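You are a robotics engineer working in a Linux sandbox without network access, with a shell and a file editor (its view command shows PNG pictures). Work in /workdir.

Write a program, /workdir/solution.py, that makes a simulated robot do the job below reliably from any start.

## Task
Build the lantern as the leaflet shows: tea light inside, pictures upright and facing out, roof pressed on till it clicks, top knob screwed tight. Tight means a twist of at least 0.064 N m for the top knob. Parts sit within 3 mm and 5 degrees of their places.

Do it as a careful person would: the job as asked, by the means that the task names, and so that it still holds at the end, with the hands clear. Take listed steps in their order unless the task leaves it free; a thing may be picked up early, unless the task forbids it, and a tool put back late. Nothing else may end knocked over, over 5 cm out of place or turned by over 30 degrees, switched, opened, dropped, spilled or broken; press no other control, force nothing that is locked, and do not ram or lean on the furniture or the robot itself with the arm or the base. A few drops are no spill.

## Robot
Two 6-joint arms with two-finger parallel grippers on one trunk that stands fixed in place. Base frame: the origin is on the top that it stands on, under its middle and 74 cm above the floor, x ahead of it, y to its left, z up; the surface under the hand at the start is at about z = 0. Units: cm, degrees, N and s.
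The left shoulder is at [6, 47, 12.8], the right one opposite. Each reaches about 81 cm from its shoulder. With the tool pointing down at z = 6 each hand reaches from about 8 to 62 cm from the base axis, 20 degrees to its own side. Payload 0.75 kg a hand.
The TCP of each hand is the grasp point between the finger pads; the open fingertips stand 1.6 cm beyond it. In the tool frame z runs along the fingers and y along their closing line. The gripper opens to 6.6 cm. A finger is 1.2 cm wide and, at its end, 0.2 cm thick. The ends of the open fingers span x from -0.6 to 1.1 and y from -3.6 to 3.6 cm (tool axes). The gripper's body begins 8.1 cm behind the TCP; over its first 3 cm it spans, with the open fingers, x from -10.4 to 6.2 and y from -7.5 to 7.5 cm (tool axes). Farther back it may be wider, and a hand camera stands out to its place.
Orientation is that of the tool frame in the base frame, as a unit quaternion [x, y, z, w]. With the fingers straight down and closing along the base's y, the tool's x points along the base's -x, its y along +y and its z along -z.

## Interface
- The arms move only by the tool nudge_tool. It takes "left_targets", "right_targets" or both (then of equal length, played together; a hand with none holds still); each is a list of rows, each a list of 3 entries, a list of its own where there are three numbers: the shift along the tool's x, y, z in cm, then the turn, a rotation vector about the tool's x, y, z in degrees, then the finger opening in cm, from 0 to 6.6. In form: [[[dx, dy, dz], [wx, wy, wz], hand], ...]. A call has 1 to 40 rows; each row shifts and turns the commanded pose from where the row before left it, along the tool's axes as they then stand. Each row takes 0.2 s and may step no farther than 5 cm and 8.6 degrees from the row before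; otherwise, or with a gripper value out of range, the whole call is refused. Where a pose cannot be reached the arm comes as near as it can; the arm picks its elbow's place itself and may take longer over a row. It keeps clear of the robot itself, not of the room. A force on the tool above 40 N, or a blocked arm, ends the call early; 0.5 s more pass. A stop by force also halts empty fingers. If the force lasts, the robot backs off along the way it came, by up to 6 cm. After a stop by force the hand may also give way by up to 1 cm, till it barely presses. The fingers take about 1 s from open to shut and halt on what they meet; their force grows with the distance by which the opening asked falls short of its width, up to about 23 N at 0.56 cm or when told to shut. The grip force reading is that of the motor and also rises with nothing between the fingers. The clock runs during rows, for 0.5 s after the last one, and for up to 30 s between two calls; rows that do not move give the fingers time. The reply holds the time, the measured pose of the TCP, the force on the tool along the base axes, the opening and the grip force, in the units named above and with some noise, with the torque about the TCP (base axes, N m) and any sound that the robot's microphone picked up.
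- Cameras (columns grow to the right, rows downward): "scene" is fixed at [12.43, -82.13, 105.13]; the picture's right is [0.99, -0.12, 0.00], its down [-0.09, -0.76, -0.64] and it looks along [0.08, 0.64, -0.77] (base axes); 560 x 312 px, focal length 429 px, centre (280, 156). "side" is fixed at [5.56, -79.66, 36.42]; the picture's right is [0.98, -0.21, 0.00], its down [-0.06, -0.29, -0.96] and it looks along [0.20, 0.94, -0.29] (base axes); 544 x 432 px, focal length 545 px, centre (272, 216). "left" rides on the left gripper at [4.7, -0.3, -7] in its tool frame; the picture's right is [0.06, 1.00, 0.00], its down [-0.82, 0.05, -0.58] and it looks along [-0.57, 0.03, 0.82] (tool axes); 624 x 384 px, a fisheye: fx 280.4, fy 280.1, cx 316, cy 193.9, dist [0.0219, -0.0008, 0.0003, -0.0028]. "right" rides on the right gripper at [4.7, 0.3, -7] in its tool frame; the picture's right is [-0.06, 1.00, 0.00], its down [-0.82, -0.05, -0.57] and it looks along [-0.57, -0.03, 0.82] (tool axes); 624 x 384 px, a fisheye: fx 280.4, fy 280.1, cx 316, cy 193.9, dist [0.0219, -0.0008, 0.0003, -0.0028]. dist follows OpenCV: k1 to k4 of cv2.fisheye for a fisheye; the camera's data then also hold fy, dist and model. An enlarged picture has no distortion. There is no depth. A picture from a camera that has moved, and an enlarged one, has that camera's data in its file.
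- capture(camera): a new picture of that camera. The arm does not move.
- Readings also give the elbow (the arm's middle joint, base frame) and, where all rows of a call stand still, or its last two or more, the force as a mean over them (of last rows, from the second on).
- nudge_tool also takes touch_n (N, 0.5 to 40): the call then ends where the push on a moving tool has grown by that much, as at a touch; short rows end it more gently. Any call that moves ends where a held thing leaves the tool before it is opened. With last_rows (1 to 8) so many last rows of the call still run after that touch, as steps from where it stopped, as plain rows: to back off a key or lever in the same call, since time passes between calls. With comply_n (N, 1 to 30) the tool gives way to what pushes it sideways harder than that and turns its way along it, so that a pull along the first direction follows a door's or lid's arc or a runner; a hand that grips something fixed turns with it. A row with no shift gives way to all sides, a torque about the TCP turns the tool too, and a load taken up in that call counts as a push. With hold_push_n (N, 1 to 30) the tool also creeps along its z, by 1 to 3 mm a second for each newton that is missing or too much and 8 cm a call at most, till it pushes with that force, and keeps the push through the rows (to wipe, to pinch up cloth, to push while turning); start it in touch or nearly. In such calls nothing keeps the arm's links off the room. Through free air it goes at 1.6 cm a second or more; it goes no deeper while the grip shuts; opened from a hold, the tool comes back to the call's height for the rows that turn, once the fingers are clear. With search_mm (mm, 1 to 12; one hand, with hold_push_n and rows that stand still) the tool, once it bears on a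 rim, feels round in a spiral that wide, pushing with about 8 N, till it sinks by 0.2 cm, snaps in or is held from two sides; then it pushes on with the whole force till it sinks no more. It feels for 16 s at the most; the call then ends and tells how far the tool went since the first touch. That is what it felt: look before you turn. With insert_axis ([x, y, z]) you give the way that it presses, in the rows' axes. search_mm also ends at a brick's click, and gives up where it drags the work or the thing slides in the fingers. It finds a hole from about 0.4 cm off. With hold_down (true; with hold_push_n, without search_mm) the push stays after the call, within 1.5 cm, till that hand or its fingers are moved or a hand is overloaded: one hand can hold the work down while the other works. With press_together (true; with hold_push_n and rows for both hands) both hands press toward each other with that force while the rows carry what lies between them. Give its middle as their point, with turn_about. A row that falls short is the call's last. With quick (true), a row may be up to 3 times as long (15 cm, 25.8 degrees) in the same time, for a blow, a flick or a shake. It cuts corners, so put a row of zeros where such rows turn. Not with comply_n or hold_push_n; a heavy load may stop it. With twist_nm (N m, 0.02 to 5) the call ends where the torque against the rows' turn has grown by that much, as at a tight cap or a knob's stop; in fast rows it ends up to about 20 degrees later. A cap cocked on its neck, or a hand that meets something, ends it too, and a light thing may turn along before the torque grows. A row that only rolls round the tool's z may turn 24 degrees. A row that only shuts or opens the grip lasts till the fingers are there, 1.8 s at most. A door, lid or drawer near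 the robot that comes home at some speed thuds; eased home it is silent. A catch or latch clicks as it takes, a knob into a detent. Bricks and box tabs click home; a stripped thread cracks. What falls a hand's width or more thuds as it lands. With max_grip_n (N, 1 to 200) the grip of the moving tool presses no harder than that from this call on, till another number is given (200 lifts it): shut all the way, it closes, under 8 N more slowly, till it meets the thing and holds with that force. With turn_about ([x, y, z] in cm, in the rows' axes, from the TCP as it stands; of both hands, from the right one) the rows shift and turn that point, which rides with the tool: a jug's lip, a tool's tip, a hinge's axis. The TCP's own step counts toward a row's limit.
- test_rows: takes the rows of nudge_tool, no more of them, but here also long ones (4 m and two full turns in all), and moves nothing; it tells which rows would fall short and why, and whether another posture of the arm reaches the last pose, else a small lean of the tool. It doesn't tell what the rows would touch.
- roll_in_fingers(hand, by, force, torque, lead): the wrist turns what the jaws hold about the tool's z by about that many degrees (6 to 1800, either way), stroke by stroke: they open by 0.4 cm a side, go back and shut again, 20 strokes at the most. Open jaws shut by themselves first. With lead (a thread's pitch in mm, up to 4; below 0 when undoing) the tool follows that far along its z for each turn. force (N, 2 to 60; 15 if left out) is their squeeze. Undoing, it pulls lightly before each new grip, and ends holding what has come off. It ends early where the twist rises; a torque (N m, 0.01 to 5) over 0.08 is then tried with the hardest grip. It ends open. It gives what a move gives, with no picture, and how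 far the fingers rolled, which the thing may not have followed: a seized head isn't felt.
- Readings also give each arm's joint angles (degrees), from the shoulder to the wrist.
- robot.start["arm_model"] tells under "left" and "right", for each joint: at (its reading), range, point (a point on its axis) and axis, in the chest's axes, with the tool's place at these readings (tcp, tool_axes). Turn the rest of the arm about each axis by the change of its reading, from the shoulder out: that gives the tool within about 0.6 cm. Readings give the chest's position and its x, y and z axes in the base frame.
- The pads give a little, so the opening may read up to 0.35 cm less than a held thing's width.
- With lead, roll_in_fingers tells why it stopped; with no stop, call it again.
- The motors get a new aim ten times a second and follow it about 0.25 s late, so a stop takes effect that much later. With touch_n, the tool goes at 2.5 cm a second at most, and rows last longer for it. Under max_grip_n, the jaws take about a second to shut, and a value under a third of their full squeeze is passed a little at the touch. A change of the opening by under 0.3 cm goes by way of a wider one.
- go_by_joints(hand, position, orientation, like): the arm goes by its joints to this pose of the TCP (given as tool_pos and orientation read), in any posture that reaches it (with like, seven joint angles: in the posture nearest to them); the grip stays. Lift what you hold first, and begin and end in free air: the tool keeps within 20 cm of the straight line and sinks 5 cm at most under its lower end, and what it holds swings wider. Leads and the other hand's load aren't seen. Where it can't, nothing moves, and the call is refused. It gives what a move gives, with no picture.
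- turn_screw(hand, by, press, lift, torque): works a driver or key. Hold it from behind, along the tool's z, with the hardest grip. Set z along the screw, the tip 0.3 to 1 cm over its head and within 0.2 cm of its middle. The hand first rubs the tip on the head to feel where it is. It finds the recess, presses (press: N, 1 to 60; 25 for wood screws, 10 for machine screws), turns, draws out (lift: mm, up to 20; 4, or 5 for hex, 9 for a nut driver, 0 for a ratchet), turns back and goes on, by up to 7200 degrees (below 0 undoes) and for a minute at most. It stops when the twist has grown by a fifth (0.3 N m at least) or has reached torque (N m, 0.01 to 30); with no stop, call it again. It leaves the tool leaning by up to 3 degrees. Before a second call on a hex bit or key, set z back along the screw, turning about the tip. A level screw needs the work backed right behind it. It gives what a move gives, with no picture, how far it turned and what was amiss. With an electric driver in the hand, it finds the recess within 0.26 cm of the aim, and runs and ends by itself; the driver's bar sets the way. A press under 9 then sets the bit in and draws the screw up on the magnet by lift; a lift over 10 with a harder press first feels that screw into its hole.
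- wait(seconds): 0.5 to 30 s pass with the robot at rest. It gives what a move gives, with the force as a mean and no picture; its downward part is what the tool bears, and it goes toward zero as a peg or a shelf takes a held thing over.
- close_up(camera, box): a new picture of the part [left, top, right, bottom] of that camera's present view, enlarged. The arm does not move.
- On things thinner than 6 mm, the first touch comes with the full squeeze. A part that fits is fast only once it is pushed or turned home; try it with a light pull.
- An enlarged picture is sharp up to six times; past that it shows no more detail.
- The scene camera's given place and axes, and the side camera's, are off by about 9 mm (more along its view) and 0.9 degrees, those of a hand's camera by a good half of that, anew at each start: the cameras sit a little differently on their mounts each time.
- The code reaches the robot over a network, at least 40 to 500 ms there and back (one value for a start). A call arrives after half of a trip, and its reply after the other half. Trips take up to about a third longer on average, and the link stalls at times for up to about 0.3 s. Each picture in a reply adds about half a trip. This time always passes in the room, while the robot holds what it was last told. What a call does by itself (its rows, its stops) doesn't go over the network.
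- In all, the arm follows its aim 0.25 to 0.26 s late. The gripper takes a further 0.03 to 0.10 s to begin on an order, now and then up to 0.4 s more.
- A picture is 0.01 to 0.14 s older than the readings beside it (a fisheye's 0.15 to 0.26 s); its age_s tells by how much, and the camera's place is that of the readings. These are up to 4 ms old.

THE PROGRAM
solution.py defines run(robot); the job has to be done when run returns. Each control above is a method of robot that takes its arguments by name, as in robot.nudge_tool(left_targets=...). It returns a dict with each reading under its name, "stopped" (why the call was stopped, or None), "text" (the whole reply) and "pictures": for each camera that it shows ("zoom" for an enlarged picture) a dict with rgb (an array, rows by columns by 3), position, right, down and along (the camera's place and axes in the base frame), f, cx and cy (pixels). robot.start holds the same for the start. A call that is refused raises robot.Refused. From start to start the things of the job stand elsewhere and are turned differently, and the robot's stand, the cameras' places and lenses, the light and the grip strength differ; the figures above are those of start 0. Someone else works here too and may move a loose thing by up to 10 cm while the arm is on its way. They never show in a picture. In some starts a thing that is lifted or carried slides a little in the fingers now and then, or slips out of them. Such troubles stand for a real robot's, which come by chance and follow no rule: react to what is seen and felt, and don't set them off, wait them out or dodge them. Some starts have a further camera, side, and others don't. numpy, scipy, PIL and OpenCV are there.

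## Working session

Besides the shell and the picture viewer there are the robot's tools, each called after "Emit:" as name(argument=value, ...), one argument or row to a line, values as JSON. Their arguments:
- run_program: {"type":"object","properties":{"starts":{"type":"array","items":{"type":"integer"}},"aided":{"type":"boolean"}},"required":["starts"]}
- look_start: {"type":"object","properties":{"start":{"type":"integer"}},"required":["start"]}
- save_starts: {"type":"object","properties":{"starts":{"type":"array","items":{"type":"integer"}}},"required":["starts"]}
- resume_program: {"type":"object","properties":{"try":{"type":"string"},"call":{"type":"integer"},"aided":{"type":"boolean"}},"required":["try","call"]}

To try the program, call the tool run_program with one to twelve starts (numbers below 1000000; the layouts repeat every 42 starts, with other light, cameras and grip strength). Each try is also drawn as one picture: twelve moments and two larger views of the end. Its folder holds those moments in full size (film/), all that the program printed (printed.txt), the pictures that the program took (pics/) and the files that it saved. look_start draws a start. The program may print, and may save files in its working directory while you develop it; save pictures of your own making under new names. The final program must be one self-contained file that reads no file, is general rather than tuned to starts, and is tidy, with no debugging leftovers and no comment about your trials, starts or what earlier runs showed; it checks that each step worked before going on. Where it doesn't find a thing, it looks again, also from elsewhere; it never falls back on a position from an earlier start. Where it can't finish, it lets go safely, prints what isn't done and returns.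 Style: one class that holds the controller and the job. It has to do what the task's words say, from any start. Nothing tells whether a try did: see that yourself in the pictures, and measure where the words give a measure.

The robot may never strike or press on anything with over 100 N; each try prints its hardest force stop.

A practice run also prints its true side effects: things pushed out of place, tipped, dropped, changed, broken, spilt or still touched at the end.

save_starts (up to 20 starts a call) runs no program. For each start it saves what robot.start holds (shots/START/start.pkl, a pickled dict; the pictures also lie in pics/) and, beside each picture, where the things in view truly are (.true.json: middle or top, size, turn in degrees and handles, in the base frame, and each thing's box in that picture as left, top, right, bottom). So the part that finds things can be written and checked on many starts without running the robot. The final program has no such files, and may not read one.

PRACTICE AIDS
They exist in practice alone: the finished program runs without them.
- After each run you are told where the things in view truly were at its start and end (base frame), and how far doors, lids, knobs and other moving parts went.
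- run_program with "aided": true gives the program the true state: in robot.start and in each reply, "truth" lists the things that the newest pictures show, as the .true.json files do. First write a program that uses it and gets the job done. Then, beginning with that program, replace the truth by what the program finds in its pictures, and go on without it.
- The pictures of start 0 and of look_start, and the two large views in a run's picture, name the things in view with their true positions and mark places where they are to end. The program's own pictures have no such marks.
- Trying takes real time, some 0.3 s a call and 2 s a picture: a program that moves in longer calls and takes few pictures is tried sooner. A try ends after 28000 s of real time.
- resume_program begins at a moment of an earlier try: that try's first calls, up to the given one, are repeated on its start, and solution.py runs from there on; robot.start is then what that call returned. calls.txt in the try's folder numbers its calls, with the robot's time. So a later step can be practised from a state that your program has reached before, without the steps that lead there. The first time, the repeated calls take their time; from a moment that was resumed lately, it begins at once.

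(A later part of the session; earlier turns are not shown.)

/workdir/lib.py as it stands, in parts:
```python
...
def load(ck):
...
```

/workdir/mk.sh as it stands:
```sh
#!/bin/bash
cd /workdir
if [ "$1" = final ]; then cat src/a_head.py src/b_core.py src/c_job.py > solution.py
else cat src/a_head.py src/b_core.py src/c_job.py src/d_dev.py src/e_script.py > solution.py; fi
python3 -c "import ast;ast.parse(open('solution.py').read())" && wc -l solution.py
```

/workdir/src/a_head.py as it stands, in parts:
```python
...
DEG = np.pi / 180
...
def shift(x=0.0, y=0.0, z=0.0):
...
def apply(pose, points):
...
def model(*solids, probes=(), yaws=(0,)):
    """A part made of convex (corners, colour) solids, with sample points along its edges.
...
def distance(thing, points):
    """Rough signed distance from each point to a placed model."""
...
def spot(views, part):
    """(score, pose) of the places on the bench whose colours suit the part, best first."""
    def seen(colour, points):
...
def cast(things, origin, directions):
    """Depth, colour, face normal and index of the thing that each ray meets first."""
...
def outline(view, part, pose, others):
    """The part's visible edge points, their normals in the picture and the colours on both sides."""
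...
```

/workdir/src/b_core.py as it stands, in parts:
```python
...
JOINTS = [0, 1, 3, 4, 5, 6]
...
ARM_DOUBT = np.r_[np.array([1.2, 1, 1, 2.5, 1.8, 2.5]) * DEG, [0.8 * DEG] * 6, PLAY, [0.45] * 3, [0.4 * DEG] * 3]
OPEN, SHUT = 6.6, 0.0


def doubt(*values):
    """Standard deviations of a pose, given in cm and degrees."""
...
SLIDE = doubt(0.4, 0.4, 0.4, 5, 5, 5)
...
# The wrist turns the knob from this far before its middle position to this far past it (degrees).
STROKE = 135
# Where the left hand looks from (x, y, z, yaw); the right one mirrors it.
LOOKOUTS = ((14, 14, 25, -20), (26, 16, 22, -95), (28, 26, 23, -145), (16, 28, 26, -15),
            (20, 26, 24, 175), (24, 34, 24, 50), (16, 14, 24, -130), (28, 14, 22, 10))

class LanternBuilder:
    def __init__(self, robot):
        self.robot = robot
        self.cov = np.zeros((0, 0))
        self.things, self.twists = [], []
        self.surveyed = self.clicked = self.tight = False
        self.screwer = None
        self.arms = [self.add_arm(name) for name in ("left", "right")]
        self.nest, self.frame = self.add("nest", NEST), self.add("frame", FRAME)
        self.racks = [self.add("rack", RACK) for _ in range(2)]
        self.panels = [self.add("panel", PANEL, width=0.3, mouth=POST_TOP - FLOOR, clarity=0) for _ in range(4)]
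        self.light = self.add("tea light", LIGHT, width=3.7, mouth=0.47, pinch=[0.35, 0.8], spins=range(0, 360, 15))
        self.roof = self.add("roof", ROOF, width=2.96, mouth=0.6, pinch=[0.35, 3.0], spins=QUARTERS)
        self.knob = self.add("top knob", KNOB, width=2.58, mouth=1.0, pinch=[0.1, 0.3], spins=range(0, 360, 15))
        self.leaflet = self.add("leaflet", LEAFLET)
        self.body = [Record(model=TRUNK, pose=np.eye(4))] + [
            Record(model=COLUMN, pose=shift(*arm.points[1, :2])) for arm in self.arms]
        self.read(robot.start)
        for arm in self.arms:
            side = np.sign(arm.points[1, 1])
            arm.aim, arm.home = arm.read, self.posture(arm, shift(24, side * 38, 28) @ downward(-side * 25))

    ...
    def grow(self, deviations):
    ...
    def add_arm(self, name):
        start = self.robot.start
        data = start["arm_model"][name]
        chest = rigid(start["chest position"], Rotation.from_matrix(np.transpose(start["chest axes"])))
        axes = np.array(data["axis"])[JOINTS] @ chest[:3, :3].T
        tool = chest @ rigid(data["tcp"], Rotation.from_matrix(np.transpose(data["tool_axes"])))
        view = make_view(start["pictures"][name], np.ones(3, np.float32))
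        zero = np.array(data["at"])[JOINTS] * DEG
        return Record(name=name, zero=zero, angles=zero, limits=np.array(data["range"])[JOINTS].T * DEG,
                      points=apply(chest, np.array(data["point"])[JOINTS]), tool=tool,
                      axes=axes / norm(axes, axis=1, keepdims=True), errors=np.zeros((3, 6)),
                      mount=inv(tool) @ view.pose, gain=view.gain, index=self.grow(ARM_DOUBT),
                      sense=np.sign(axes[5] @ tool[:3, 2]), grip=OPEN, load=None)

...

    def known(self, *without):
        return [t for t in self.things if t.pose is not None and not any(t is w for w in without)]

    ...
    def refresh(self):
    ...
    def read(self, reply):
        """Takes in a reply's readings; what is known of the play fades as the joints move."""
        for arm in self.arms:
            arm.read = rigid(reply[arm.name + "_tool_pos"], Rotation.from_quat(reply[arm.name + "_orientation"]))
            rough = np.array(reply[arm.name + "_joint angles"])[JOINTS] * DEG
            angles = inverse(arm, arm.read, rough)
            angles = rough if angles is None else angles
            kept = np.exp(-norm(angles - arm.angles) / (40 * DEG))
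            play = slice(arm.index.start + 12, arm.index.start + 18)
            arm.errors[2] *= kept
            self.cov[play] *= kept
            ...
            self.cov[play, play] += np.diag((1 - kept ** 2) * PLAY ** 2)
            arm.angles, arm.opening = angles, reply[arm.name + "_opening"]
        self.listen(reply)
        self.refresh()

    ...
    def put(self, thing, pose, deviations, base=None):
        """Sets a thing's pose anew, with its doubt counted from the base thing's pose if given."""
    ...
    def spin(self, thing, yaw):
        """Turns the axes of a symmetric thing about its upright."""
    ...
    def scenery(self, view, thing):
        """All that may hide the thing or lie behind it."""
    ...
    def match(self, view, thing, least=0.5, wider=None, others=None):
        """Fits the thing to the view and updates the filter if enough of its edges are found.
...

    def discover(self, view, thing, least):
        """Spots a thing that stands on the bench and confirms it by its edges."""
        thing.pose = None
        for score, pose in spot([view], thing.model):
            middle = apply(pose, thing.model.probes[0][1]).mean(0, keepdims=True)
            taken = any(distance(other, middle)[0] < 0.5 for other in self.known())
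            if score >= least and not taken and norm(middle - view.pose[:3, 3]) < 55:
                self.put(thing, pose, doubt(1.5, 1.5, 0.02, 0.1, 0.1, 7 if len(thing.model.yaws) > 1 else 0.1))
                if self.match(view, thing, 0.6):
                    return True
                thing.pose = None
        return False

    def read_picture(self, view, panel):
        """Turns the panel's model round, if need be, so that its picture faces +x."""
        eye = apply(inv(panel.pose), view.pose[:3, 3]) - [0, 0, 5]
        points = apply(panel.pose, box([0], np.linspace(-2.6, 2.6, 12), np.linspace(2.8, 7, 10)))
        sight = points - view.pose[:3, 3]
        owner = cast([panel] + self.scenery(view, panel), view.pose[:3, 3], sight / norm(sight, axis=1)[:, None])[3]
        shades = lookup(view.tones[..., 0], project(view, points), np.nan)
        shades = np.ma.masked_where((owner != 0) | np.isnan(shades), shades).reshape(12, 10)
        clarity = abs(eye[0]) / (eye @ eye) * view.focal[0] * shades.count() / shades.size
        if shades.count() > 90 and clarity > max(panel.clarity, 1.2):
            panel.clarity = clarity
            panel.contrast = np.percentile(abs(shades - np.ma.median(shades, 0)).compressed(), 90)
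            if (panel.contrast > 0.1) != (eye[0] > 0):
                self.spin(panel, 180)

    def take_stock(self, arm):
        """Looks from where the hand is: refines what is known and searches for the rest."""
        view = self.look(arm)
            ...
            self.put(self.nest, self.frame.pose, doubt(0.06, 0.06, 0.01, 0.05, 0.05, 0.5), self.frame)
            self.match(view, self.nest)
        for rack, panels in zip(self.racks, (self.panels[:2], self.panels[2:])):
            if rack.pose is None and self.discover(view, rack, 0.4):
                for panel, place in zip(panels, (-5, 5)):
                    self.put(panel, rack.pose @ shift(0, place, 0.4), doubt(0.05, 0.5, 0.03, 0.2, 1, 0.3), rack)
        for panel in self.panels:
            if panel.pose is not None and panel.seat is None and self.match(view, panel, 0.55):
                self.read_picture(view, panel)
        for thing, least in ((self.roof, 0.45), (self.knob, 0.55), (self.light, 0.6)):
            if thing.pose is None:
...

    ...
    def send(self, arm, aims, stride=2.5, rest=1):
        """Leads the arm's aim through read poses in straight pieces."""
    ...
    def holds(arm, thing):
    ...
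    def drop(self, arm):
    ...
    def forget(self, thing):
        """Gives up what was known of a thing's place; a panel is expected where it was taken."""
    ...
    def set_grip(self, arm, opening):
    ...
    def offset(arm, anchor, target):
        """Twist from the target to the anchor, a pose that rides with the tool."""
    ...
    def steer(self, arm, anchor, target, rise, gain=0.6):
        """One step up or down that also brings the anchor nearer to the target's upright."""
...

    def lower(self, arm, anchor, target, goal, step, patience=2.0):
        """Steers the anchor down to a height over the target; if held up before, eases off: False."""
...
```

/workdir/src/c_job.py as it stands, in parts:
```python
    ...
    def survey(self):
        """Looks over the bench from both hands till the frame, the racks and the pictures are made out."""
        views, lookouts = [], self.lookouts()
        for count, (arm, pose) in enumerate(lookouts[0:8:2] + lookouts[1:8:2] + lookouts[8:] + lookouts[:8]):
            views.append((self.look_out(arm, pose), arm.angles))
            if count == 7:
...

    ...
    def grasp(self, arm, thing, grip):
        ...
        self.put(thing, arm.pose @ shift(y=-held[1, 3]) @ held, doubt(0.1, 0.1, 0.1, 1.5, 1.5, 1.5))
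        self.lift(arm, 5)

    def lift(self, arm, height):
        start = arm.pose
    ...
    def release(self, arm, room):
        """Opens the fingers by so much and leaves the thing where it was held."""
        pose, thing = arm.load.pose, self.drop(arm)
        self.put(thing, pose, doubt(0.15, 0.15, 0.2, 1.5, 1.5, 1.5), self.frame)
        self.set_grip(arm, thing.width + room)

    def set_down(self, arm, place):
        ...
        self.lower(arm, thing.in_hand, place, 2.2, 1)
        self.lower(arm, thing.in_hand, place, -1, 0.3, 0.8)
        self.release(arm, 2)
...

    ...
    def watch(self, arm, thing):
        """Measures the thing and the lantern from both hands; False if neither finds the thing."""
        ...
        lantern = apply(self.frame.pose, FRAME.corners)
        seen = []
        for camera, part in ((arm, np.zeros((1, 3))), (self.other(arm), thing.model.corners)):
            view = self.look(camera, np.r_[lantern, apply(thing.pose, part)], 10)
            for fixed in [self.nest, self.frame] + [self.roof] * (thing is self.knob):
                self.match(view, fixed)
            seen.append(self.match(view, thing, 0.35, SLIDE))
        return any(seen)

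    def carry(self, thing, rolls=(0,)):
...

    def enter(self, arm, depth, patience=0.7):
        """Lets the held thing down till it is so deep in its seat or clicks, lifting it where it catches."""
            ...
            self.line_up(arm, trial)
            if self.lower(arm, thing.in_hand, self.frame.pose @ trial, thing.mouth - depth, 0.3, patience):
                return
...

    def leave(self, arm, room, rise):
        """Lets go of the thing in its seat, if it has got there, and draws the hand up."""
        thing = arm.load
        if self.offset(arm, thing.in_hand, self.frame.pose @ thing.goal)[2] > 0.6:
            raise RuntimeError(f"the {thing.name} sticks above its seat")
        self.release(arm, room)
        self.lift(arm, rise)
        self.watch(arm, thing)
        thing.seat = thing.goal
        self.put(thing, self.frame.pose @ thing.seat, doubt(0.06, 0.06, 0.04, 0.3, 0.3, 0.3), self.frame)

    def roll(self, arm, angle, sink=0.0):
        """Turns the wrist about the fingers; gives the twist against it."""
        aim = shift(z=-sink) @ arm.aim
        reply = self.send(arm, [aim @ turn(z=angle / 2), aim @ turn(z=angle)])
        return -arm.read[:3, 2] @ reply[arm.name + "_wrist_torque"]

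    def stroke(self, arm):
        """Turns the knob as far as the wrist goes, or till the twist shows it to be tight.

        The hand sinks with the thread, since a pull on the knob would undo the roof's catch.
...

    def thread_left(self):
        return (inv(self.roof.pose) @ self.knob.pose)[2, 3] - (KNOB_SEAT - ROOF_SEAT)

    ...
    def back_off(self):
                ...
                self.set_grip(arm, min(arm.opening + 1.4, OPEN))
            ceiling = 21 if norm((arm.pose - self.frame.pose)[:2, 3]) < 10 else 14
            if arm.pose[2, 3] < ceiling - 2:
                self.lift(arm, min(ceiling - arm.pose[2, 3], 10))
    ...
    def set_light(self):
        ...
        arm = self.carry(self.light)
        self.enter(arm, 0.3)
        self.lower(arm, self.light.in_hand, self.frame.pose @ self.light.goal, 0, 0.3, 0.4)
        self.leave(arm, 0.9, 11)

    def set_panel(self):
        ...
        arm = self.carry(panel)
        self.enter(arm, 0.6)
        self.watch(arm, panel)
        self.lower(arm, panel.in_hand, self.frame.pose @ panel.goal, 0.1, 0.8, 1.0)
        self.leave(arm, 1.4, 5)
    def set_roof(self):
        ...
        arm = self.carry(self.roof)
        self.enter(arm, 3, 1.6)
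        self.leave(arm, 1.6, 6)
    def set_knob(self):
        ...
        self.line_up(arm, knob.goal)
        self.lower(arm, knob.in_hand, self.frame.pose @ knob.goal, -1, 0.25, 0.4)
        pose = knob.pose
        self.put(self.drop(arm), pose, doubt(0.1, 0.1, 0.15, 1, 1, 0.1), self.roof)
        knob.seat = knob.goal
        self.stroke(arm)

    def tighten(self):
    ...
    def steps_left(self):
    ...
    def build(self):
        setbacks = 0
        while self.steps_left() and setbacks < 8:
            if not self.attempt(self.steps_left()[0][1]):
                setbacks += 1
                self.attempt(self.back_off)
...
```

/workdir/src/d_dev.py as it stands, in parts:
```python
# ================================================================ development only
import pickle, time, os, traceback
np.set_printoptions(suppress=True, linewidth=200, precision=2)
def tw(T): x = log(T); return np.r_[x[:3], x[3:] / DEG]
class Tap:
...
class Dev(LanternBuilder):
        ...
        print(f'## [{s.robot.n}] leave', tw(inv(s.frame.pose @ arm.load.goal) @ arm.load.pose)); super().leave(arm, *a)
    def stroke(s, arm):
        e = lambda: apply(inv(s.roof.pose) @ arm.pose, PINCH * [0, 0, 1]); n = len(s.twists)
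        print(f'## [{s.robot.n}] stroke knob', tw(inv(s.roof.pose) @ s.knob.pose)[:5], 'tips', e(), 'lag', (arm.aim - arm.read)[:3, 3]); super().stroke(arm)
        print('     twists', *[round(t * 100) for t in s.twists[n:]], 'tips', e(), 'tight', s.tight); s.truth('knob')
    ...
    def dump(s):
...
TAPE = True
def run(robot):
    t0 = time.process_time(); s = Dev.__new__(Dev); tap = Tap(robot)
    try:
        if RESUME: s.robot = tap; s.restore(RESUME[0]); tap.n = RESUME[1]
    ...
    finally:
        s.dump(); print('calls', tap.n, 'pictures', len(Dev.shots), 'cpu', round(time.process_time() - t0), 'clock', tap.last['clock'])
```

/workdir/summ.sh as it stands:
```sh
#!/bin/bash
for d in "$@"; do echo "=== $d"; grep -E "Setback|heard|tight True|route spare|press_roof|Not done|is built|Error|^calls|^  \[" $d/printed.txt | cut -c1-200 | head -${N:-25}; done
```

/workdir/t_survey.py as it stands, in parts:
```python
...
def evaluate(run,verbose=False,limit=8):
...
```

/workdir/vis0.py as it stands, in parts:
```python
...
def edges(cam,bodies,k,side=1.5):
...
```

```bash
cd /workdir && cat > an13.py <<'E'
import re,glob,sys,numpy as np
# stalled descents: F_z sequence per step, labelled by the thing in hand
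for f in sorted(glob.glob(sys.argv[1]+'/printed.txt')):
    prev=None; seq=[]; thing=''; out=[]; sound=''
    def flush():
        global seq,sound
        if sum(1 for x in seq if x[2]<0.3*x[1])>=2 and max(x[0] for x in seq)>6: out.append(f'{thing[:5]}@{seq[-1][3]:.1f}'+sound+':'+','.join(f'{x[0]:.0f}'+('' if x[2]<0.3*x[1] else 'm') for x in seq[-9:]))
        seq=[]; sound=''
    for l in open(f):
        m=re.match(r'## \[\d+\] grasp (\S+ ?\S*)',l)
        if m: flush(); thing=m[1]
        if 'heard' in l: sound+='*'
        m=re.match(r'\s+st\[(\d+)\]\s+(\S+) off \[(.*?)\] lag \[(.*?)\] F \[(.*?)\] (\S+)',l)
        if not m: continue
        n,rise=int(m[1]),float(m[2]); off=np.array(m[3].split(),float); F=np.array(m[5].split(','),float)
        if prev and prev[0]==n-1 and rise<0: seq.append((F[2],-rise,prev[1][2]-off[2],off[2]))
        else: flush()
        prev=n,off
    flush(); print(f[9:-12],'  '.join(out))
E
python3 an13.py 'runs/030_*'
```

```text
start10 tea l@-0.0:4m,4m,4m,2m,3m,7m,11,14,19  roof @0.0*:4m,4m,4m,14m,16,18,19,22,23  top k@0.0:4m,3m,4m,4m,4m,8m,11,17,23  top k@0.8:3m,4m,3m,9m,14,14
start11 tea l@0.1:4m,4m,4m,6,11,12  panel@0.2:4m,5m,4m,6m,10,8,14,13,17  roof @0.0*:3m,2m,5m,15,18,19,24,29,26  top k@0.9:3m,5m,4m,12,15
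start12 tea l@0.1:4m,5m,9,6m,8m,12,16  panel@0.2:4m,4m,3m,12,14,16,17,18,20  roof @0.0*:3m,3m,4m,13m,15,17,18,20,19  top k@0.1:1m,4m,4m,2m,4m,6m,12,15,14  top k@0.8:4m,-0m,3m,5m,14,14
start13 roof @-0.0*:2m,2m,4m,9,11,13,11,17,15  top k@0.8*:3m,2m,6,10,11,12,13
start14 tea l@0.2:2m,5m,6,8,12,14  tea l@0.3:-1m,-0,2,4,7,8  tea l@0.2:3m,3m,6m,9,10,15,18  tea l@0.3:1m,2m,6,7,10,11  tea l@0.3:2m,3m,5m,7,12,11,14  tea l@0.4:-1m,-0,1m,-2m,2,4,4,8  tea l@0.3:-2m,0,2,3,3m,3,8,5,10  tea l@0.3:2m,4m,7,10,12,17  tea l@0.4:0m,3,3m,6,8,10,12  tea l@0.1:4m,5m,6m,9,11,13,17,19,22  panel@8.2:11,13,13  panel@8.0:9,8,11m  panel@7.8:6m,14,12m,9m,15m,10m,14  panel@7.2:12,11m,10m,12m,7,9m  panel@1.1:3m,3m,4m,4m,3m,6m,8,13,18
start15 tea l@0.1:4m,4m,5m,10,11,15  panel@0.1:3m,4m,1m,3m,8,9,14,15,18  panel@0.2:3m,4m,4m,7m,5,7,13,14,16  roof @-0.0*:3m,3m,4m,11,10,15,18,19,24  top k@0.0:3m,5m,4m,4m,3m,2m,11,15,20
start3 tea l@2.0:2m,4m,4m,9m,9,14,20,20,26  tea l@0.2:0m,1m,1,1,2,6m,6,8,10  panel@0.2:3m,3m,2m,5,8,12,15,17,18  panel@0.3:2m,4m,-0m,6m,10,13,11,15,16  roof @-0.1*:3m,3m,5m,12m,15,18,20,22,26  top k@0.8*:4m,4m,4m,7m,12,15
start4 
start6 panel@0.1:4m,4m,4m,3m,4m,4m,6m,9,13  roof @0.1*:3m,3m,7m,8,12,17,16,22,24  top k@0.0:4m,2m,3m,2m,4m,3m,6,8,15  top k@0.9*:4m,4m,6,4,10,11,12  top k@0.8:1m,4,7m,12,14
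start7 tea l@0.3:2m,4m,3m,7,13,12,14  tea l@0.2:0m,1m,4m,6,7,11,10  tea l@0.3:3m,4m,6m,8,11,14,16,18  tea l@0.2:-0m,7,10,14,15  tea l@0.3:0,0m,3m,5,7,8,8  tea l@0.6:-0m,5m,7,10,6  tea l@0.3:1m,1m,5,8,14,14,16  tea l@0.7:3,3,7,9m  tea l@0.4:2m,2m,2m,5,8,12  tea l@0.4:1m,4,2m,5,8,7,10  tea l@0.1:3m,2m,3m,4m,3m,8m,7,12,15  tea l@0.3:4m,4m,9m,11,13,17,19  tea l@0.3:2,3,4m,8m,11,13,14  tea l@0.3:3m,4,1m,4m,4m,5,9,13,18  tea l@0.3:0,2m,2m,3,8,10  tea l@0.3:1m,3,4m,8,12,14,16  tea l@0.4:1,2,3m,4m,7  tea l@0.3:4m,4m,5m,9,13,17,19  tea l@0.3:2m,3m,3,5m,8,9,12,17  tea l@0.3:3,2,2m,4m,7,7  tea l@0.3:1m,1m,2m,4m,7,10,15,14  tea l@0.4:1,3,2,2m,4,7  tea l@0.3:-1m,-0,1m,2m,3m,2,1,5,8  tea l@0.0:3m,1m,3m,3m,3m,3m,11,13,14  tea l@0.1:4m,4m,3m,6m,10,13  panel@0.2:4m,4m,0m,3,10m,6,10,12,16  panel@0.2:4m,3m,9m,11,12,13,14,16,18  roof @0.0*:3m,4m,2m,7,13m,13,19,22,21  top k@0.9*:4m,4m,4m,10m,13,14
start8 tea l@0.2:3m,2m,4,6,10,11  tea l@0.2:1m,4,6,7,8,9,6,10,7  roof @-0.0*:3m,4m,4m,10m,13,15,19,19,22  top k@0.8*:3m,5m,3m,10,14
start9 tea l@0.1:2m,3m,3m,2m,6m,11,13  roof @-0.0*:4,3m,11m,15,16,19,21,25,24  top k@-0.3:2m,3m,3m,2m,1m,8m,10,14,16  top k@0.9:2m,3m,3m,8,13
```

```bash
cd /workdir && for s in 3 7 13 6; do echo == $s; grep -B4 -A2 -m1 "pop" runs/030_start$s/printed.txt | cut -c1-170; done; grep -h "twists" runs/030_start{8,10}/printed.txt | cut -c1-220
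```

```text
== 3
    st[378] -0.25 off [-0.01  0.02  1.41 -0.29 -0.02  0.  ] lag [-0.04  0.1  -0.42] F [-0.1, -1.5, 3.5] 2.46
    st[379] -0.25 off [-0.06  0.01  1.19  0.05  0.44  0.13] lag [-0.04  0.13 -0.46] F [1.4, -2.5, 3.5] 2.46
    st[380] -0.25 off [-0.01 -0.01  1.04  0.18  0.22  0.13] lag [-0.06  0.13 -0.57] F [-0.6, -0.2, 4.0] 2.46
    st[381] -0.25 off [-0.03  0.01  0.89  0.09  0.28 -0.05] lag [-0.04  0.14 -0.67] F [0.7, -2.2, 6.8] 2.46
  [382] nudge_tool: None heard: pop
    st[382] -0.25 off [-0.09  0.04  0.86 -0.08  0.25 -0.05] lag [ 0.02  0.2  -0.89] F [1.7, -4.6, 11.8] 2.46
    st[383] -0.25 off [-0.09  0.02  0.83 -0.26  0.38 -0.06] lag [ 0.03  0.21 -1.12] F [1.1, -3.0, 14.7] 2.46
== 7
    st[859] -0.25 off [ 0.08  0.02  1.48 -0.03  0.07 -0.02] lag [-0.06 -0.01 -0.25] F [0.5, -1.9, 4.3] 2.46
    st[860] -0.25 off [ 0.02 -0.04  1.24 -0.19  0.04 -0.15] lag [-0.1   0.01 -0.26] F [0.6, -2.3, 4.2] 2.46
    st[861] -0.25 off [ 0.02  0.02  0.99 -0.03  0.06 -0.12] lag [-0.08 -0.01 -0.25] F [0.6, -2.0, 4.1] 2.46
    st[862] -0.25 off [-0.01  0.07  0.9  -0.08 -0.05  0.05] lag [-0.01 -0.01 -0.42] F [3.1, -4.2, 10.4] 2.46
  [863] nudge_tool: None heard: pop
    st[863] -0.25 off [-0.04  0.07  0.86 -0.36  0.15  0.07] lag [ 0.02  0.   -0.63] F [2.5, -6.3, 13.4] 2.46
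    st[864] -0.25 off [-0.04  0.06  0.86 -0.36  0.15  0.07] lag [ 0.03  0.01 -0.88] F [0.3, -2.1, 13.7] 2.46
== 13
    st[341] -0.25 off [-0.04  0.03  1.49  0.31 -0.02  0.37] lag [-0.16  0.02  0.51] F [3.2, -9.2, 3.7] 2.44
    st[342] -0.25 off [-0.06  0.01  1.28  0.22  0.03  0.34] lag [-0.15  0.07  0.47] F [3.3, -9.9, 3.4] 2.44
    st[343] -0.25 off [-0.01  0.05  0.84  0.14 -0.32  0.04] lag [-0.11  0.04  0.66] F [4.5, -11.5, 1.8] 2.44
    st[344] -0.25 off [-0.02  0.03  0.83  0.04 -0.26  0.04] lag [-0.09  0.06  0.42] F [4.2, -11.8, 6.5] 2.44
  [345] nudge_tool: None heard: pop
    st[345] -0.25 off [-0.04  0.03  0.8  -0.15 -0.14 -0.04] lag [-0.07  0.07  0.2 ] F [3.6, -9.8, 9.9] 2.45
    st[346] -0.25 off [-0.06  0.04  0.81 -0.4   0.29 -0.17] lag [-0.05  0.07 -0.05] F [3.4, -10.5, 10.7] 2.45
== 6
     twists 4 4 2 4 4 4 5 5 0 tips [0.02 0.04 5.15] tight False
     twists 4 1 1 5 2 5 4 4 1 tips [ 0.03 -0.05  5.08] tight False
     twists 2 2 3 4 3 6 3 4 4 tips [ 0.02 -0.01  4.93] tight False
     twists -1 0 3 0 2 3 3 -1 -2 tips [-0.06 -0.07  5.06] tight False
     twists 2 -2 3 0 6 4 4 4 0 tips [-0.   -0.01  5.1 ] tight False
     twists 7 6 7 2 3 3 4 3 8 4 3 4 1 5 3 5 4 3 4 1 2 2 4 3 3 0 2 tips [-0.04  0.01  5.07] tight False
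     twists 4 2 4 -1 5 2 7 0 2 4 3 -1 2 2 3 2 4 5 3 -2 4 5 -2 1 0 2 6 tips [ 0.02 -0.04  4.83] tight False
     twists 5 6 2 0 4 5 -1 3 -1 -1 1 6 2 1 4 3 3 6 0 4 0 3 0 3 4 9 13 11 8 12 tips [-0.05 -0.05  5.02] tight False
     twists 28 tips [-0.04  0.07  4.97] tight True
     twists 4 7 5 1 5 1 2 2 3 tips [-0.19  0.19  5.12] tight False
     twists 0 3 5 4 7 2 1 2 -2 tips [-0.2   0.22  4.77] tight False
     twists 8 0 5 2 2 3 6 4 1 tips [-0.08 -0.    5.04] tight False
     twists 5 2 -1 7 4 4 3 3 -2 tips [-0.05 -0.    4.83] tight False
     twists 4 -1 4 3 4 3 6 5 -1 tips [-0.1   0.01  5.07] tight False
     twists 4 7 6 7 2 5 5 3 6 3 2 2 3 5 3 3 0 3 0 1 1 2 3 3 2 3 5 tips [-0.03  0.09  4.75] tight False
     twists 3 2 6 9 2 3 -1 4 2 3 2 4 3 6 3 4 5 5 2 6 2 0 4 3 4 3 0 -2 1 tips [-0.01  0.06  4.92] tight False
     twists -1 7 5 3 0 4 8 6 2 3 7 4 5 4 -1 4 6 5 4 3 3 3 4 4 3 8 13 tips [-0.04  0.    4.8 ] tight False
     twists 34 tips [-0.04 -0.02  5.13] tight True
```

```bash
cd /workdir && cat > an14.py <<'E'
import re,glob,sys
for f in sorted(glob.glob(sys.argv[1]+'/printed.txt')):
    ms=[]; bad=[]; nw=0; un=[]
    for l in open(f):
        m=re.match(r'\s+m\[(\d+)\] (\w) f\d+ (.{9}) (ok|NO) sup (\S+)',l)
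        if m: ms.append((int(m[1]),m[3].strip(),m[4]))
        m=re.match(r'\s+W\[(\d+)\] (.*?) (True|False)',l)
        if m:
            n=int(m[1]); nw+=1
            if not any(k>=n-1 and t=='frame' and o=='ok' for k,t,o in ms): bad.append(n)
            if m[3]=='False': un.append((n,m[2]))
    print(f[5:-12],nw,'frame lost',bad,'thing lost',un)
E
python3 an14.py 'runs/030_*'; python3 an14.py 'runs/027_*'; grep -h "^   W" runs/030_*/printed.txt | grep panel | awk '{print}' | shuf -n 3 --random-source=solution.py | cut -c1-200
```

```text
030_start10 40 frame lost [] thing lost []
030_start11 38 frame lost [] thing lost []
030_start12 38 frame lost [] thing lost []
030_start13 42 frame lost [] thing lost []
030_start14 27 frame lost [236, 260, 267, 279, 291, 297, 309, 315, 322, 331, 341] thing lost [(236, 'tea light')]
030_start15 38 frame lost [] thing lost []
030_start3 41 frame lost [] thing lost []
030_start4 0 frame lost [] thing lost []
030_start6 41 frame lost [] thing lost [(413, 'top knob')]
030_start7 77 frame lost [] thing lost []
030_start8 44 frame lost [] thing lost []
030_start9 42 frame lost [] thing lost []
027_start1 32 frame lost [] thing lost []
027_start18 32 frame lost [] thing lost []
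027_start2 32 frame lost [] thing lost []
027_start5 32 frame lost [] thing lost []
   W[186] panel True [-0.07  0.02 11.18 -0.24  0.33 -0.63] hand [-0.73  0.    7.96] [  0.38   0.22 -57.29]
   W[652] panel True [ 0.01  0.02  6.73  2.64 -0.79  0.1 ] hand [-0.51  0.07  8.45] [ -3.47  -0.7  -57.19]
   W[150] panel True [ 0.03  0.06  7.4   0.18 -0.13 -0.17] hand [-0.61  0.04  7.87] [ -0.25  -0.15 -57.3 ]
```

```bash
cd /workdir && python3 - <<'E'
def sub(s,a,b):
    assert s.count(a)==1,(s.count(a),a); return s.replace(a,b)
p='src/b_core.py'; s=open(p).read()
s=sub(s,"mouth=0.47, pinch=[0.35, 0.8]","mouth=0.7, pinch=[0.35, 1.05]")
s=sub(s,"""            if (panel.contrast > 0.1) != (eye[0] > 0):""","""            if (panel.contrast > 0.11) != (eye[0] > 0):""")
s=sub(s,"shades.count() > 90","shades.count() > 80")
s=sub(s,"""        self.read(robot.start)
        for arm in self.arms:
            side""","""        self.read(robot.start)
        self.first_cov = self.cov.copy()
        for arm in self.arms:
            side""")
s=sub(s,"""                      mount=inv(tool) @ view.pose, gain=view.gain, index=self.grow(ARM_DOUBT),
                      sense=""","""                      mount=mount, first_mount=mount, gain=view.gain, index=self.grow(ARM_DOUBT),
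                      sense=""")
s=sub(s,"""        zero = np.array(data["at"])[JOINTS] * DEG
""","""        zero, mount = np.array(data["at"])[JOINTS] * DEG, inv(tool) @ view.pose
""")
s=sub(s,"""    def known(self, *without):""",'''    def reset(self):
        """Forgets all that the pictures have shown."""
        self.cov = self.first_cov.copy()
        for arm in self.arms:
            arm.errors, arm.mount = np.zeros((3, 6)), arm.first_mount
        for thing in self.things:
            thing.pose, thing.clarity = None, 0
        self.refresh()

    def known(self, *without):''')
s=sub(s,"""            arm.angles, arm.opening = angles, reply[arm.name + "_opening"]
""","""            arm.angles, arm.opening = angles, reply[arm.name + "_opening"]
            arm.push = reply[arm.name + "_wrist_force"][2]
""")
old=s[s.index("    def lower(self"):]
new='''    def lower(self, arm, anchor, target, goal, step, force=12):
        """Steers the anchor down to a height over the target; False if that force is met before."""
        missing, height = 0.0, self.offset(arm, anchor, target)[2]
        while height > goal + 0.05:
            fall = np.clip(0.6 * (height - goal), 0.2, step)
            self.steer(arm, anchor, target, -fall, 0.6 if missing < 0.15 else 0.2)
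            before, height = height, self.offset(arm, anchor, target)[2]
            missing = 0 if before - height > 0.6 * fall else missing + fall - before + height
            if missing > 0.25 and arm.push > force:
                self.ease(arm)
                return False
        return True

    def ease(self, arm):
        """Takes the push off the hand without lifting it."""
        if arm.push > DRAG + 1:
            self.send(arm, [shift(z=(arm.push - DRAG) / STIFFNESS) @ arm.aim])
'''
s=s.replace(old,new)
s=sub(s,"""OPEN, SHUT = 6.6, 0.0
""","""OPEN, SHUT = 6.6, 0.0
# The upward force that a freely sinking hand reads (N), and how a blocked one's grows (N per cm).
DRAG, STIFFNESS = 3.5, 10.0
""")
old=s[s.index("    def discover("):s.index("    def read_picture")]
new='''    def discover(self, view, thing, least):
        """Spots a thing that stands on the bench and confirms it by its edges."""
        for score, pose in spot([view], thing.model):
            middle = apply(pose, thing.model.probes[0][1]).mean(0, keepdims=True)
            taken = any(distance(other, middle)[0] < 0.5 for other in self.known())
            if score < least or taken or norm(middle - view.pose[:3, 3]) > 55:
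                continue
            if len(outline(view, thing.model, pose, self.scenery(view, thing)).points) > 45:
                self.put(thing, pose, doubt(1.5, 1.5, 0.02, 0.1, 0.1, 7 if len(thing.model.yaws) > 1 else 0.1))
                if self.match(view, thing, 0.6):
                    return True
                thing.pose = None
        return False

'''
s=s.replace(old,new)
open(p,'w').write(s)

p='src/c_job.py'; s=open(p).read()
s=sub(s,"""        views, lookouts = [], self.lookouts()
        for count, (arm, pose) in enumerate(lookouts[0:8:2] + lookouts[1:8:2] + lookouts[8:] + lookouts[:8]):
""","""        self.reset()
        views, lookouts = [], self.lookouts()
        first = lookouts[0:8:2] + lookouts[1:8:2]
        for count, (arm, pose) in enumerate(first[self.setbacks:] + first[:self.setbacks] + lookouts[8:] + first):
""")
s=sub(s,"""        self.lift(arm, 5)

    def lift""","""        self.lift(arm, 11 if self.over_lantern(arm) else 5)

    def over_lantern(self, arm):
        return self.frame.pose is not None and norm((arm.pose - self.frame.pose)[:2, 3]) < 7

    def lift""")
s=sub(s,"""        pose, thing = arm.load.pose, self.drop(arm)
""","""        self.ease(arm)
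        pose, thing = arm.load.pose, self.drop(arm)
""")
s=sub(s,"place, -1, 0.3, 0.8)","place, -1, 0.3, 8)")
s=sub(s,"""        seen = []
        for camera""","""        seen = framed = False
        for camera""")
s=sub(s,"""            for fixed in [self.nest, self.frame] + [self.roof] * (thing is self.knob):
                self.match(view, fixed)
            seen.append(self.match(view, thing, 0.35, SLIDE))
        return any(seen)
""","""            self.match(view, self.nest)
            framed |= self.match(view, self.frame)
            if thing is self.knob:
                framed |= self.match(view, self.roof)
            seen |= self.match(view, thing, 0.35, SLIDE)
        if not framed:
            raise RuntimeError("the frame can't be seen in its place")
        return seen
""")
s=sub(s,"def enter(self, arm, depth, patience=0.7):","def enter(self, arm, depth, force):")
s=sub(s,"thing.mouth - depth, 0.3, patience)","thing.mouth - depth, 0.3, force)")
old=s[s.index("    def leave("):s.index("    def roll(")]
new='''    def leave(self, arm, room, rise):
        """Lets go of the thing in its seat, draws the hand up and checks that the thing has stayed."""
        thing = arm.load

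        def height():
            return (inv(self.frame.pose @ thing.goal) @ thing.pose)[2, 3]

        if height() > 0.6:
            raise RuntimeError(f"the {thing.name} sticks above its seat")
        self.release(arm, room)
        self.lift(arm, rise)
        if not (self.watch(arm, thing) and height() < 0.45 or self.watch(arm, thing)):
            self.forget(thing)
            raise RuntimeError(f"the {thing.name} has not stayed in its seat")
        if height() > 0.45:
            raise RuntimeError(f"the {thing.name} sits too high")
        thing.seat = thing.goal
        self.put(thing, self.frame.pose @ thing.seat, doubt(0.06, 0.06, 0.04, 0.3, 0.3, 0.3), self.frame)

'''
s=s.replace(old,new)
old=s[s.index("    def stroke("):s.index("    def thread_left")]
new='''    def stroke(self, arm, pitch):
        """Turns the knob as far as the wrist goes, or till the twist shows it to be tight.

        The hand sinks by the pitch for each turn, since a pull on the knob would undo the roof's catch.
        """
        self.set_grip(arm, SHUT)
        brisk, recent = 30 if self.thread_left() > 0.45 else 10, self.recent_twists()
        while arm.sense * arm.angles[5] < (STROKE - 3) * DEG and self.holds(arm, self.knob) and not self.tight:
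            pace = 1 if recent[-1] > 0.12 else 3 if recent.max() > 0.055 else brisk
            pace = min(pace, STROKE - arm.sense * arm.angles[5] / DEG)
            self.twists.append(self.roll(arm, pace, pitch * pace / 360))
            recent = self.recent_twists()
            if len(self.twists) > 20:
                self.tight = recent.mean() > TIGHT
                if not self.clicked:
                    break
        self.set_grip(arm, 4)

    def recent_twists(self):
        """What the last twists have had beyond the wrist's own friction."""
        twists = np.array(self.twists or [0.0])
        return twists[-3:] - np.median(twists)

'''
s=s.replace(old,new)
s=sub(s,"""            ceiling = 21 if norm((arm.pose - self.frame.pose)[:2, 3]) < 10 else 14
""","""            ceiling = 21 if self.over_lantern(arm) else 14
""")
s=sub(s,"""        self.enter(arm, 0.3)
        self.lower(arm, self.light.in_hand, self.frame.pose @ self.light.goal, 0, 0.3, 0.4)
        self.leave(arm, 0.9, 11)""","""        self.enter(arm, 0.4, 8)
        self.lower(arm, self.light.in_hand, self.frame.pose @ self.light.goal, 0, 0.3, 7)
        self.leave(arm, 2, 11)""")
s=sub(s,"self.enter(arm, 0.6)","self.enter(arm, 0.6, 10)")
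s=sub(s,"panel.goal, 0.1, 0.8, 1.0)","panel.goal, 0.1, 0.8, 13)")
s=sub(s,"self.enter(arm, 3, 1.6)","self.enter(arm, 3, 20)")
s=sub(s,"knob.goal, -1, 0.25, 0.4)","knob.goal, 0.9, 0.25, 7)")
s=sub(s,"""        knob.seat = knob.goal
        self.stroke(arm)""","""        knob.seat = knob.goal
        self.stroke(arm, 0.7)""")
s=sub(s,"""            self.stroke(arm)
        raise""","""            self.stroke(arm, 0.24)
        raise""")
s=sub(s,"""        setbacks = 0
        while self.steps_left() and setbacks < 8:""","""        while self.steps_left() and self.setbacks < 8:""")
s=sub(s,"                setbacks += 1","                self.setbacks += 1")
open(p,'w').write(s)
p='src/b_core.py'; s=open(p).read()
s=sub(s,"        self.screwer = None\n","        self.screwer, self.setbacks = None, 0\n")
s=sub(s,"STROKE = 135\n","STROKE = 135\n# The twist that counts as tight (N m): well over what is asked, since its reading is noisy.\nTIGHT = 0.11\n")
open(p,'w').write(s)

p='src/d_dev.py'; s=open(p).read()
s=sub(s,"    def stroke(s, arm):","    def stroke(s, arm, *a):")
s=sub(s,"super().stroke(arm)","super().stroke(arm, *a)")
s=sub(s,"""    t0 = time.process_time(); s = Dev.__new__(Dev); tap = Tap(robot)
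""","""    t0 = time.process_time(); s = Dev.__new__(Dev); tap = Tap(robot); out = sys.stdout; sys.stdout = open('log.txt', 'w', 1)
""")
s=sub(s,"'clock', tap.last['clock'])","""'clock', tap.last['clock'])
        sys.stdout.close(); sys.stdout = out
        for l in [l for l in open('log.txt') if l.startswith(('Setback', 'Not done', 'The lantern', 'calls', 'Traceback'))][-8:]: print(l.strip()[:100])""")
s=sub(s,"import pickle, time, os, traceback","import pickle, time, os, sys, traceback")
open(p,'w').write(s)
E
sed -i 's/printed.txt/log.txt/; ' summ.sh; sed -i "s#/printed.txt#/log.txt#; s/f\[9:-12\]/f[9:-8]/; s/f\[5:-12\]/f[5:-8]/" an13.py an14.py
./mk.sh && python3 t_survey.py runs/030_* runs/027_*
```

```text
1472 solution.py
start10  ok | frame 0.7 P 0.7/4/0.21/- P 0.7/3/0.25/- P 0.6/4/0.26/- P 0.7/5/0.28/- tea l 0.7 roof 0.8 knob 0.8 | NO 2 7s
start11  ok | frame 0.3 P 0.3/4/0.03/- P 0.3/3/0.19/- P 0.1/4/0.04/- P 0.2/3/0.21/- tea l 0.2 roof 0.3 knob 0.2 | NO 1 7s
start12  ok | frame 0.2 P 0.5/4/0.24/- P 0.7/4/0.27/- P 0.2/4/0.39/- P 0.1/5/0.29/- tea l 0.0 roof -- knob 0.3 | NO 1 6s
start13  ok | frame 0.4 P 0.4/4/0.19/- P 0.4/3/0.23/- P 0.4/4/0.28/- P 0.4/5/0.32/- tea l 0.5 roof 0.5 knob 0.3 | NO 5 6s
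start14  out of views | frame 0.1 P 0.2/4/0.24/- P 0.2/5/0.31/- P 0.1/0/-1.00/+ P 0.1/0/-1.00/+ tea l 0.2 roof 0.2 knob 0.3 | NO 5 7s
start15  ok | frame 0.4 P 0.4/4/0.24/- P 0.4/4/0.25/- P 0.4/4/0.22/- P 0.4/5/0.28/- tea l 0.5 roof 0.4 knob 0.5 | NO 2 6s
start3   ok | frame 0.7 P 1.0/4/0.51/- P 1.1/4/0.29/- P 0.5/4/0.24/- P 0.6/5/0.40/- tea l 0.5 roof 1.0 knob 0.8 | NO 1 6s
start4   ok | frame 0.8 P 0.7/5/0.33/- P 0.7/5/0.34/- P 1.0/4/0.03/- P 0.9/5/0.31/- tea l 1.0 roof 0.6 knob 0.8 | NO 2 6s
start6   ok | frame 0.1 P 0.2/3/0.04/- P 0.4/4/0.02/- P 0.5/4/0.02/- P 0.4/3/0.06/- tea l 0.3 roof 0.7 knob 0.5 | NO 3 7s
start7   ok | frame 0.2 P 0.5/4/0.24/- P 0.4/5/0.39/- P 0.6/4/0.29/- P 0.5/5/0.29/- tea l 0.2 roof 0.6 knob 0.1 | NO 0 6s
start8   ok | frame 0.3 P 0.4/4/0.27/- P 0.3/4/0.25/- P 0.4/4/0.22/- P 0.3/5/0.27/- tea l 0.4 roof 0.3 knob 0.4 | NO 2 6s
start9   ok | frame 0.6 P 0.6/3/0.22/- P 0.7/4/0.22/- P 0.4/3/0.22/- P 0.5/4/0.33/- tea l 0.7 roof 0.6 knob 0.5 | NO 5 7s
start1   out of views | frame 0.7 P 0.5/0/-1.00/+ P 0.5/3/0.28/- P 1.4/4/0.21/- P 1.2/3/0.18/- tea l 1.9 roof 0.4 knob 1.5 | NO 4 7s
start18  ok | frame 0.5 P 0.5/4/0.28/- P 0.6/3/0.21/- P 0.5/5/0.27/- P 0.4/4/0.28/- tea l 16.3 roof 1.0 knob 0.7 | NO 2 7s
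start2   ok | frame 0.3 P 0.4/4/0.31/- P 0.4/4/0.37/- P 0.2/4/0.18/- P 0.3/5/0.29/- tea l 0.3 roof 0.3 knob 0.3 | NO 2 6s
start5   ok | frame 0.4 P 0.3/4/0.25/- P 0.3/3/0.31/- P 0.4/4/0.19/- P 0.4/4/0.26/- tea l 0.4 roof 0.3 knob 0.3 | NO 1 7s
```

```bash
cd /workdir && cat > tmp/x.py <<'E'
exec(open('t_survey.py').read().split("if __name__")[0])
s=evaluate('027_start18'); print(tw(s.light.pose))
s.dump=Dev.dump.__get__(s); TAPE=False
os.chdir('tmp'); s.dump()
E
python3 tmp/x.py; ls tmp/ov; V=1 python3 t_survey.py runs/027_start18 | grep -E "tea"| cut -c1-120
```

```text
start18  ok | frame 0.5 P 0.5/4/0.28/- P 0.6/3/0.21/- P 0.5/5/0.27/- P 0.4/4/0.28/- tea l 16.3 roof 1.0 knob 0.7 | NO 2 7s
[26.33 44.5  -0.    0.    0.   -0.  ]
0002_left.jpg
0005_left.jpg
0008_left.jpg
0011_left.jpg
0014_right.jpg
0017_right.jpg
0020_right.jpg
0023_right.jpg
   m[2] l f280 tea light ok sup 0.68 n 18 chi 1 [-0.56 -1.5  -0.01  0.02  0.03  0.05]
start18  ok | frame 0.5 P 0.5/4/0.28/- P 0.6/3/0.21/- P 0.5/5/0.27/- P 0.4/4/0.28/- tea l 16.3 roof 1.0 knob 0.7 | NO 0 
```

View /workdir/tmp/ov/0002_left.jpg

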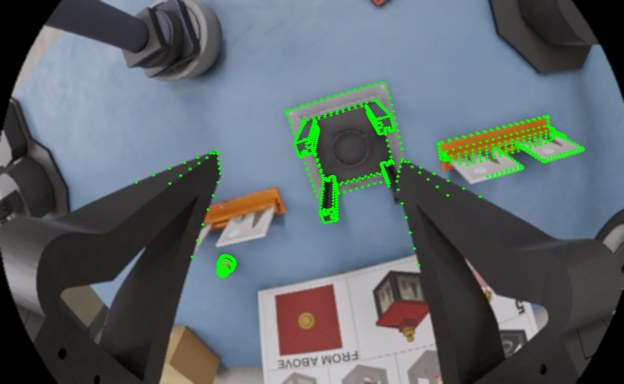

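```bash
cd /workdir && python3 - <<'E'
def sub(s,a,b):
    assert s.count(a)==1,(s.count(a),a); return s.replace(a,b)
p='src/b_core.py'; s=open(p).read()
old=s[s.index("    def discover("):s.index("    def read_picture")]
new='''    def in_sight(self, view, thing, points):
        """Which of a thing's points nothing else hides in the view."""
        sights = points - view.pose[:3, 3]
        far = norm(sights, axis=1)
        return cast(self.scenery(view, thing), view.pose[:3, 3], sights / far[:, None])[0] > far

    def discover(self, view, thing, least):
        """Spots a thing that stands on the bench and confirms it by its edges."""
        for score, pose in spot([view], thing.model):
            shown = self.in_sight(view, thing, apply(pose, thing.model.probes[0][1])).mean()
            if score >= least and shown > 0.8 and norm((pose - view.pose)[:3, 3]) < 55:
                self.put(thing, pose, doubt(1.5, 1.5, 0.02, 0.1, 0.1, 7 if len(thing.model.yaws) > 1 else 0.1))
                if self.match(view, thing, 0.6):
                    return True
                thing.pose = None
        return False

'''
s=s.replace(old,new)
s=sub(s,"""        sight = points - view.pose[:3, 3]
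        owner = cast([panel] + self.scenery(view, panel), view.pose[:3, 3], sight / norm(sight, axis=1)[:, None])[3]
""","")
s=sub(s,"(owner != 0) | np.isnan(shades)","~self.in_sight(view, panel, points) | np.isnan(shades)")
open(p,'w').write(s)
E
./mk.sh && python3 t_survey.py runs/030_* runs/027_*
```

```text
1473 solution.py
start10  ok | frame 0.7 P 0.7/4/0.24/- P 0.7/3/0.24/- P 0.6/4/0.26/- P 0.7/5/0.28/- tea l 0.7 roof 0.9 knob 0.7 | NO 2 7s
start11  ok | frame 0.3 P 0.3/4/0.03/- P 0.3/3/0.19/- P 0.1/4/0.04/- P 0.2/3/0.21/- tea l 0.2 roof 0.3 knob 0.2 | NO 1 7s
start12  ok | frame 0.5 P 0.7/2/0.05/- P 0.8/4/0.25/- P 0.3/4/0.39/- P 0.3/2/0.09/- tea l 0.8 roof -- knob 0.5 | NO 3 7s
start13  ok | frame 0.1 P 0.2/4/0.20/- P 0.2/3/0.23/- P 0.1/4/0.28/- P 0.1/5/0.32/- tea l 0.2 roof 0.3 knob 0.1 | NO 2 7s
start14  out of views | frame 0.2 P 0.2/4/0.24/- P 0.2/5/0.31/- P 0.1/0/-1.00/+ P 0.2/0/-1.00/+ tea l 0.2 roof 0.2 knob 0.4 | NO 3 6s
start15  ok | frame 0.4 P 0.4/4/0.24/- P 0.4/4/0.25/- P 0.4/4/0.22/- P 0.4/5/0.28/- tea l 0.5 roof 0.4 knob 0.5 | NO 2 6s
start3   ok | frame 0.7 P 0.8/4/0.31/- P 0.9/4/0.29/- P 0.5/4/0.24/- P 0.5/5/0.40/- tea l 0.5 roof 0.9 knob 0.7 | NO 3 6s
start4   out of views | frame 0.7 P 0.7/0/-1.00/+ P 0.7/5/0.43/- P 0.8/4/0.03/- P 0.8/0/-1.00/+ tea l 0.9 roof 0.7 knob 0.7 | NO 2 6s
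start6   ok | frame 0.1 P 0.2/3/0.04/- P 0.4/4/0.02/- P 0.5/4/0.02/- P 0.4/3/0.06/- tea l 0.3 roof 0.7 knob 0.5 | NO 3 7s
start7   ok | frame 0.2 P 0.5/4/0.24/- P 0.4/5/0.39/- P 0.6/4/0.29/- P 0.5/5/0.29/- tea l 0.2 roof 0.6 knob 0.1 | NO 0 6s
start8   ok | frame 0.3 P 0.3/4/0.27/- P 0.3/4/0.25/- P 0.3/4/0.25/- P 0.3/5/0.27/- tea l 0.4 roof 0.3 knob 0.5 | NO 3 6s
start9   ok | frame 0.6 P 0.6/3/0.22/- P 0.7/4/0.22/- P 0.4/3/0.22/- P 0.5/4/0.33/- tea l 0.7 roof 0.6 knob 0.5 | NO 5 7s
start1   out of views | frame 0.7 P 0.4/0/-1.00/+ P 0.5/4/0.27/- P 1.5/4/0.21/- P 1.3/3/0.18/- tea l 1.0 roof 0.4 knob 1.6 | NO 6 7s
start18  ok | frame 0.6 P 0.6/4/0.28/- P 0.7/3/0.21/- P 0.6/5/0.27/- P 0.5/4/0.28/- tea l 0.5 roof 1.1 knob 0.7 | NO 2 7s
start2   ok | frame 0.3 P 0.6/4/0.22/- P 0.6/4/0.33/- P 0.3/4/0.19/- P 0.4/5/0.29/- tea l 0.4 roof 0.4 knob 0.2 | NO 1 6s
start5   ok | frame 0.5 P 0.4/4/0.25/- P 0.4/3/0.31/- P 0.4/4/0.22/- P 0.5/4/0.26/- tea l 0.5 roof 0.4 knob 0.4 | NO 2 6s
```

```bash
cd /workdir && python3 - <<'E'
def sub(s,a,b):
    assert s.count(a)==1,(s.count(a),a); return s.replace(a,b)
p='src/b_core.py'; s=open(p).read()
s=sub(s,"score >= least and shown > 0.8 and","min(score, shown - 0.15) >= least and")
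s=sub(s,"""            panel.clarity = clarity
            panel.contrast = np.percentile(abs(shades - np.ma.median(shades, 0)).compressed(), 90)
            if (panel.contrast > 0.11) != (eye[0] > 0):
                self.spin(panel, 180)
""","""            contrast = np.percentile(abs(shades - np.ma.median(shades, 0)).compressed(), 90)
            if not 0.07 < contrast < 0.15:
                panel.clarity, panel.contrast = clarity, contrast
                if (contrast > 0.1) != (eye[0] > 0):
                    self.spin(panel, 180)
""")
open(p,'w').write(s)
E
./mk.sh && python3 t_survey.py runs/030_* runs/027_* | cut -c1-130
```

```text
1474 solution.py
start10  ok | frame 0.7 P 0.7/4/0.24/- P 0.7/3/0.24/- P 0.6/4/0.26/- P 0.7/5/0.28/- tea l 0.7 roof 0.9 knob 0.7 | NO 2 9s
start11  out of views | frame 0.3 P 0.3/0/-1.00/+ P 0.4/3/0.19/- P 0.2/0/-1.00/+ P 0.1/4/0.20/+ tea l 0.1 roof 0.3 knob 0.1 | NO 3
start12  ok | frame 0.6 P 0.9/4/0.24/- P 1.1/4/0.28/- P 0.0/4/0.39/- P 0.2/5/0.29/- tea l 0.5 roof -- knob 0.4 | NO 2 8s
start13  ok | frame 0.1 P 0.2/4/0.20/- P 0.2/3/0.23/- P 0.1/4/0.28/- P 0.1/5/0.32/- tea l 0.2 roof 0.3 knob 0.1 | NO 3 9s
start14  out of views | frame 0.2 P 0.2/4/0.24/- P 0.2/5/0.31/- P 0.1/0/-1.00/+ P 0.2/0/-1.00/+ tea l 0.2 roof 0.2 knob 0.4 | NO 3
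start15  ok | frame 0.4 P 0.4/4/0.24/- P 0.4/4/0.25/- P 0.4/4/0.22/- P 0.4/5/0.28/- tea l 0.5 roof 0.4 knob 0.5 | NO 2 8s
start3   ok | frame 0.7 P 1.0/4/0.51/- P 1.1/4/0.29/- P 0.5/4/0.24/- P 0.6/5/0.40/- tea l 0.5 roof 1.0 knob 0.8 | NO 1 8s
start4   ok | frame 0.8 P 0.7/5/0.33/- P 0.7/5/0.34/- P 1.0/4/0.03/- P 0.9/5/0.31/- tea l 1.0 roof 0.6 knob 0.8 | NO 2 7s
start6   ok | frame 0.1 P 0.2/3/0.04/- P 0.4/4/0.02/- P 0.5/4/0.02/- P 0.4/3/0.06/- tea l 0.3 roof 0.7 knob 0.5 | NO 3 8s
start7   ok | frame 0.2 P 0.5/4/0.24/- P 0.4/5/0.39/- P 0.6/4/0.29/- P 0.5/5/0.29/- tea l 0.2 roof 0.6 knob 0.1 | NO 0 7s
start8   ok | frame 0.3 P 0.3/4/0.27/- P 0.3/4/0.25/- P 0.3/4/0.25/- P 0.3/5/0.27/- tea l 0.4 roof 0.3 knob 0.5 | NO 3 7s
start9   out of views | frame 0.6 P 0.6/0/-1.00/+ P 0.6/2/0.32/- P 0.6/0/-1.00/+ P 0.6/0/-1.00/+ tea l 0.8 roof 0.5 knob 0.5 | NO 
start1   out of views | frame 0.7 P 0.4/0/-1.00/+ P 0.5/4/0.27/- P 1.5/4/0.21/- P 1.3/3/0.18/- tea l 1.0 roof 0.4 knob 1.6 | NO 6 
start18  ok | frame 0.6 P 0.6/4/0.28/- P 0.7/3/0.21/- P 0.6/5/0.27/- P 0.5/4/0.28/- tea l 0.5 roof 1.1 knob 0.7 | NO 2 9s
start2   ok | frame 0.3 P 0.4/4/0.31/- P 0.4/4/0.37/- P 0.2/4/0.18/- P 0.3/5/0.29/- tea l 0.3 roof 0.3 knob 0.3 | NO 2 8s
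start5   ok | frame 0.4 P 0.3/4/0.25/- P 0.3/3/0.31/- P 0.4/4/0.19/- P 0.4/4/0.26/- tea l 0.4 roof 0.3 knob 0.3 | NO 1 8s
```

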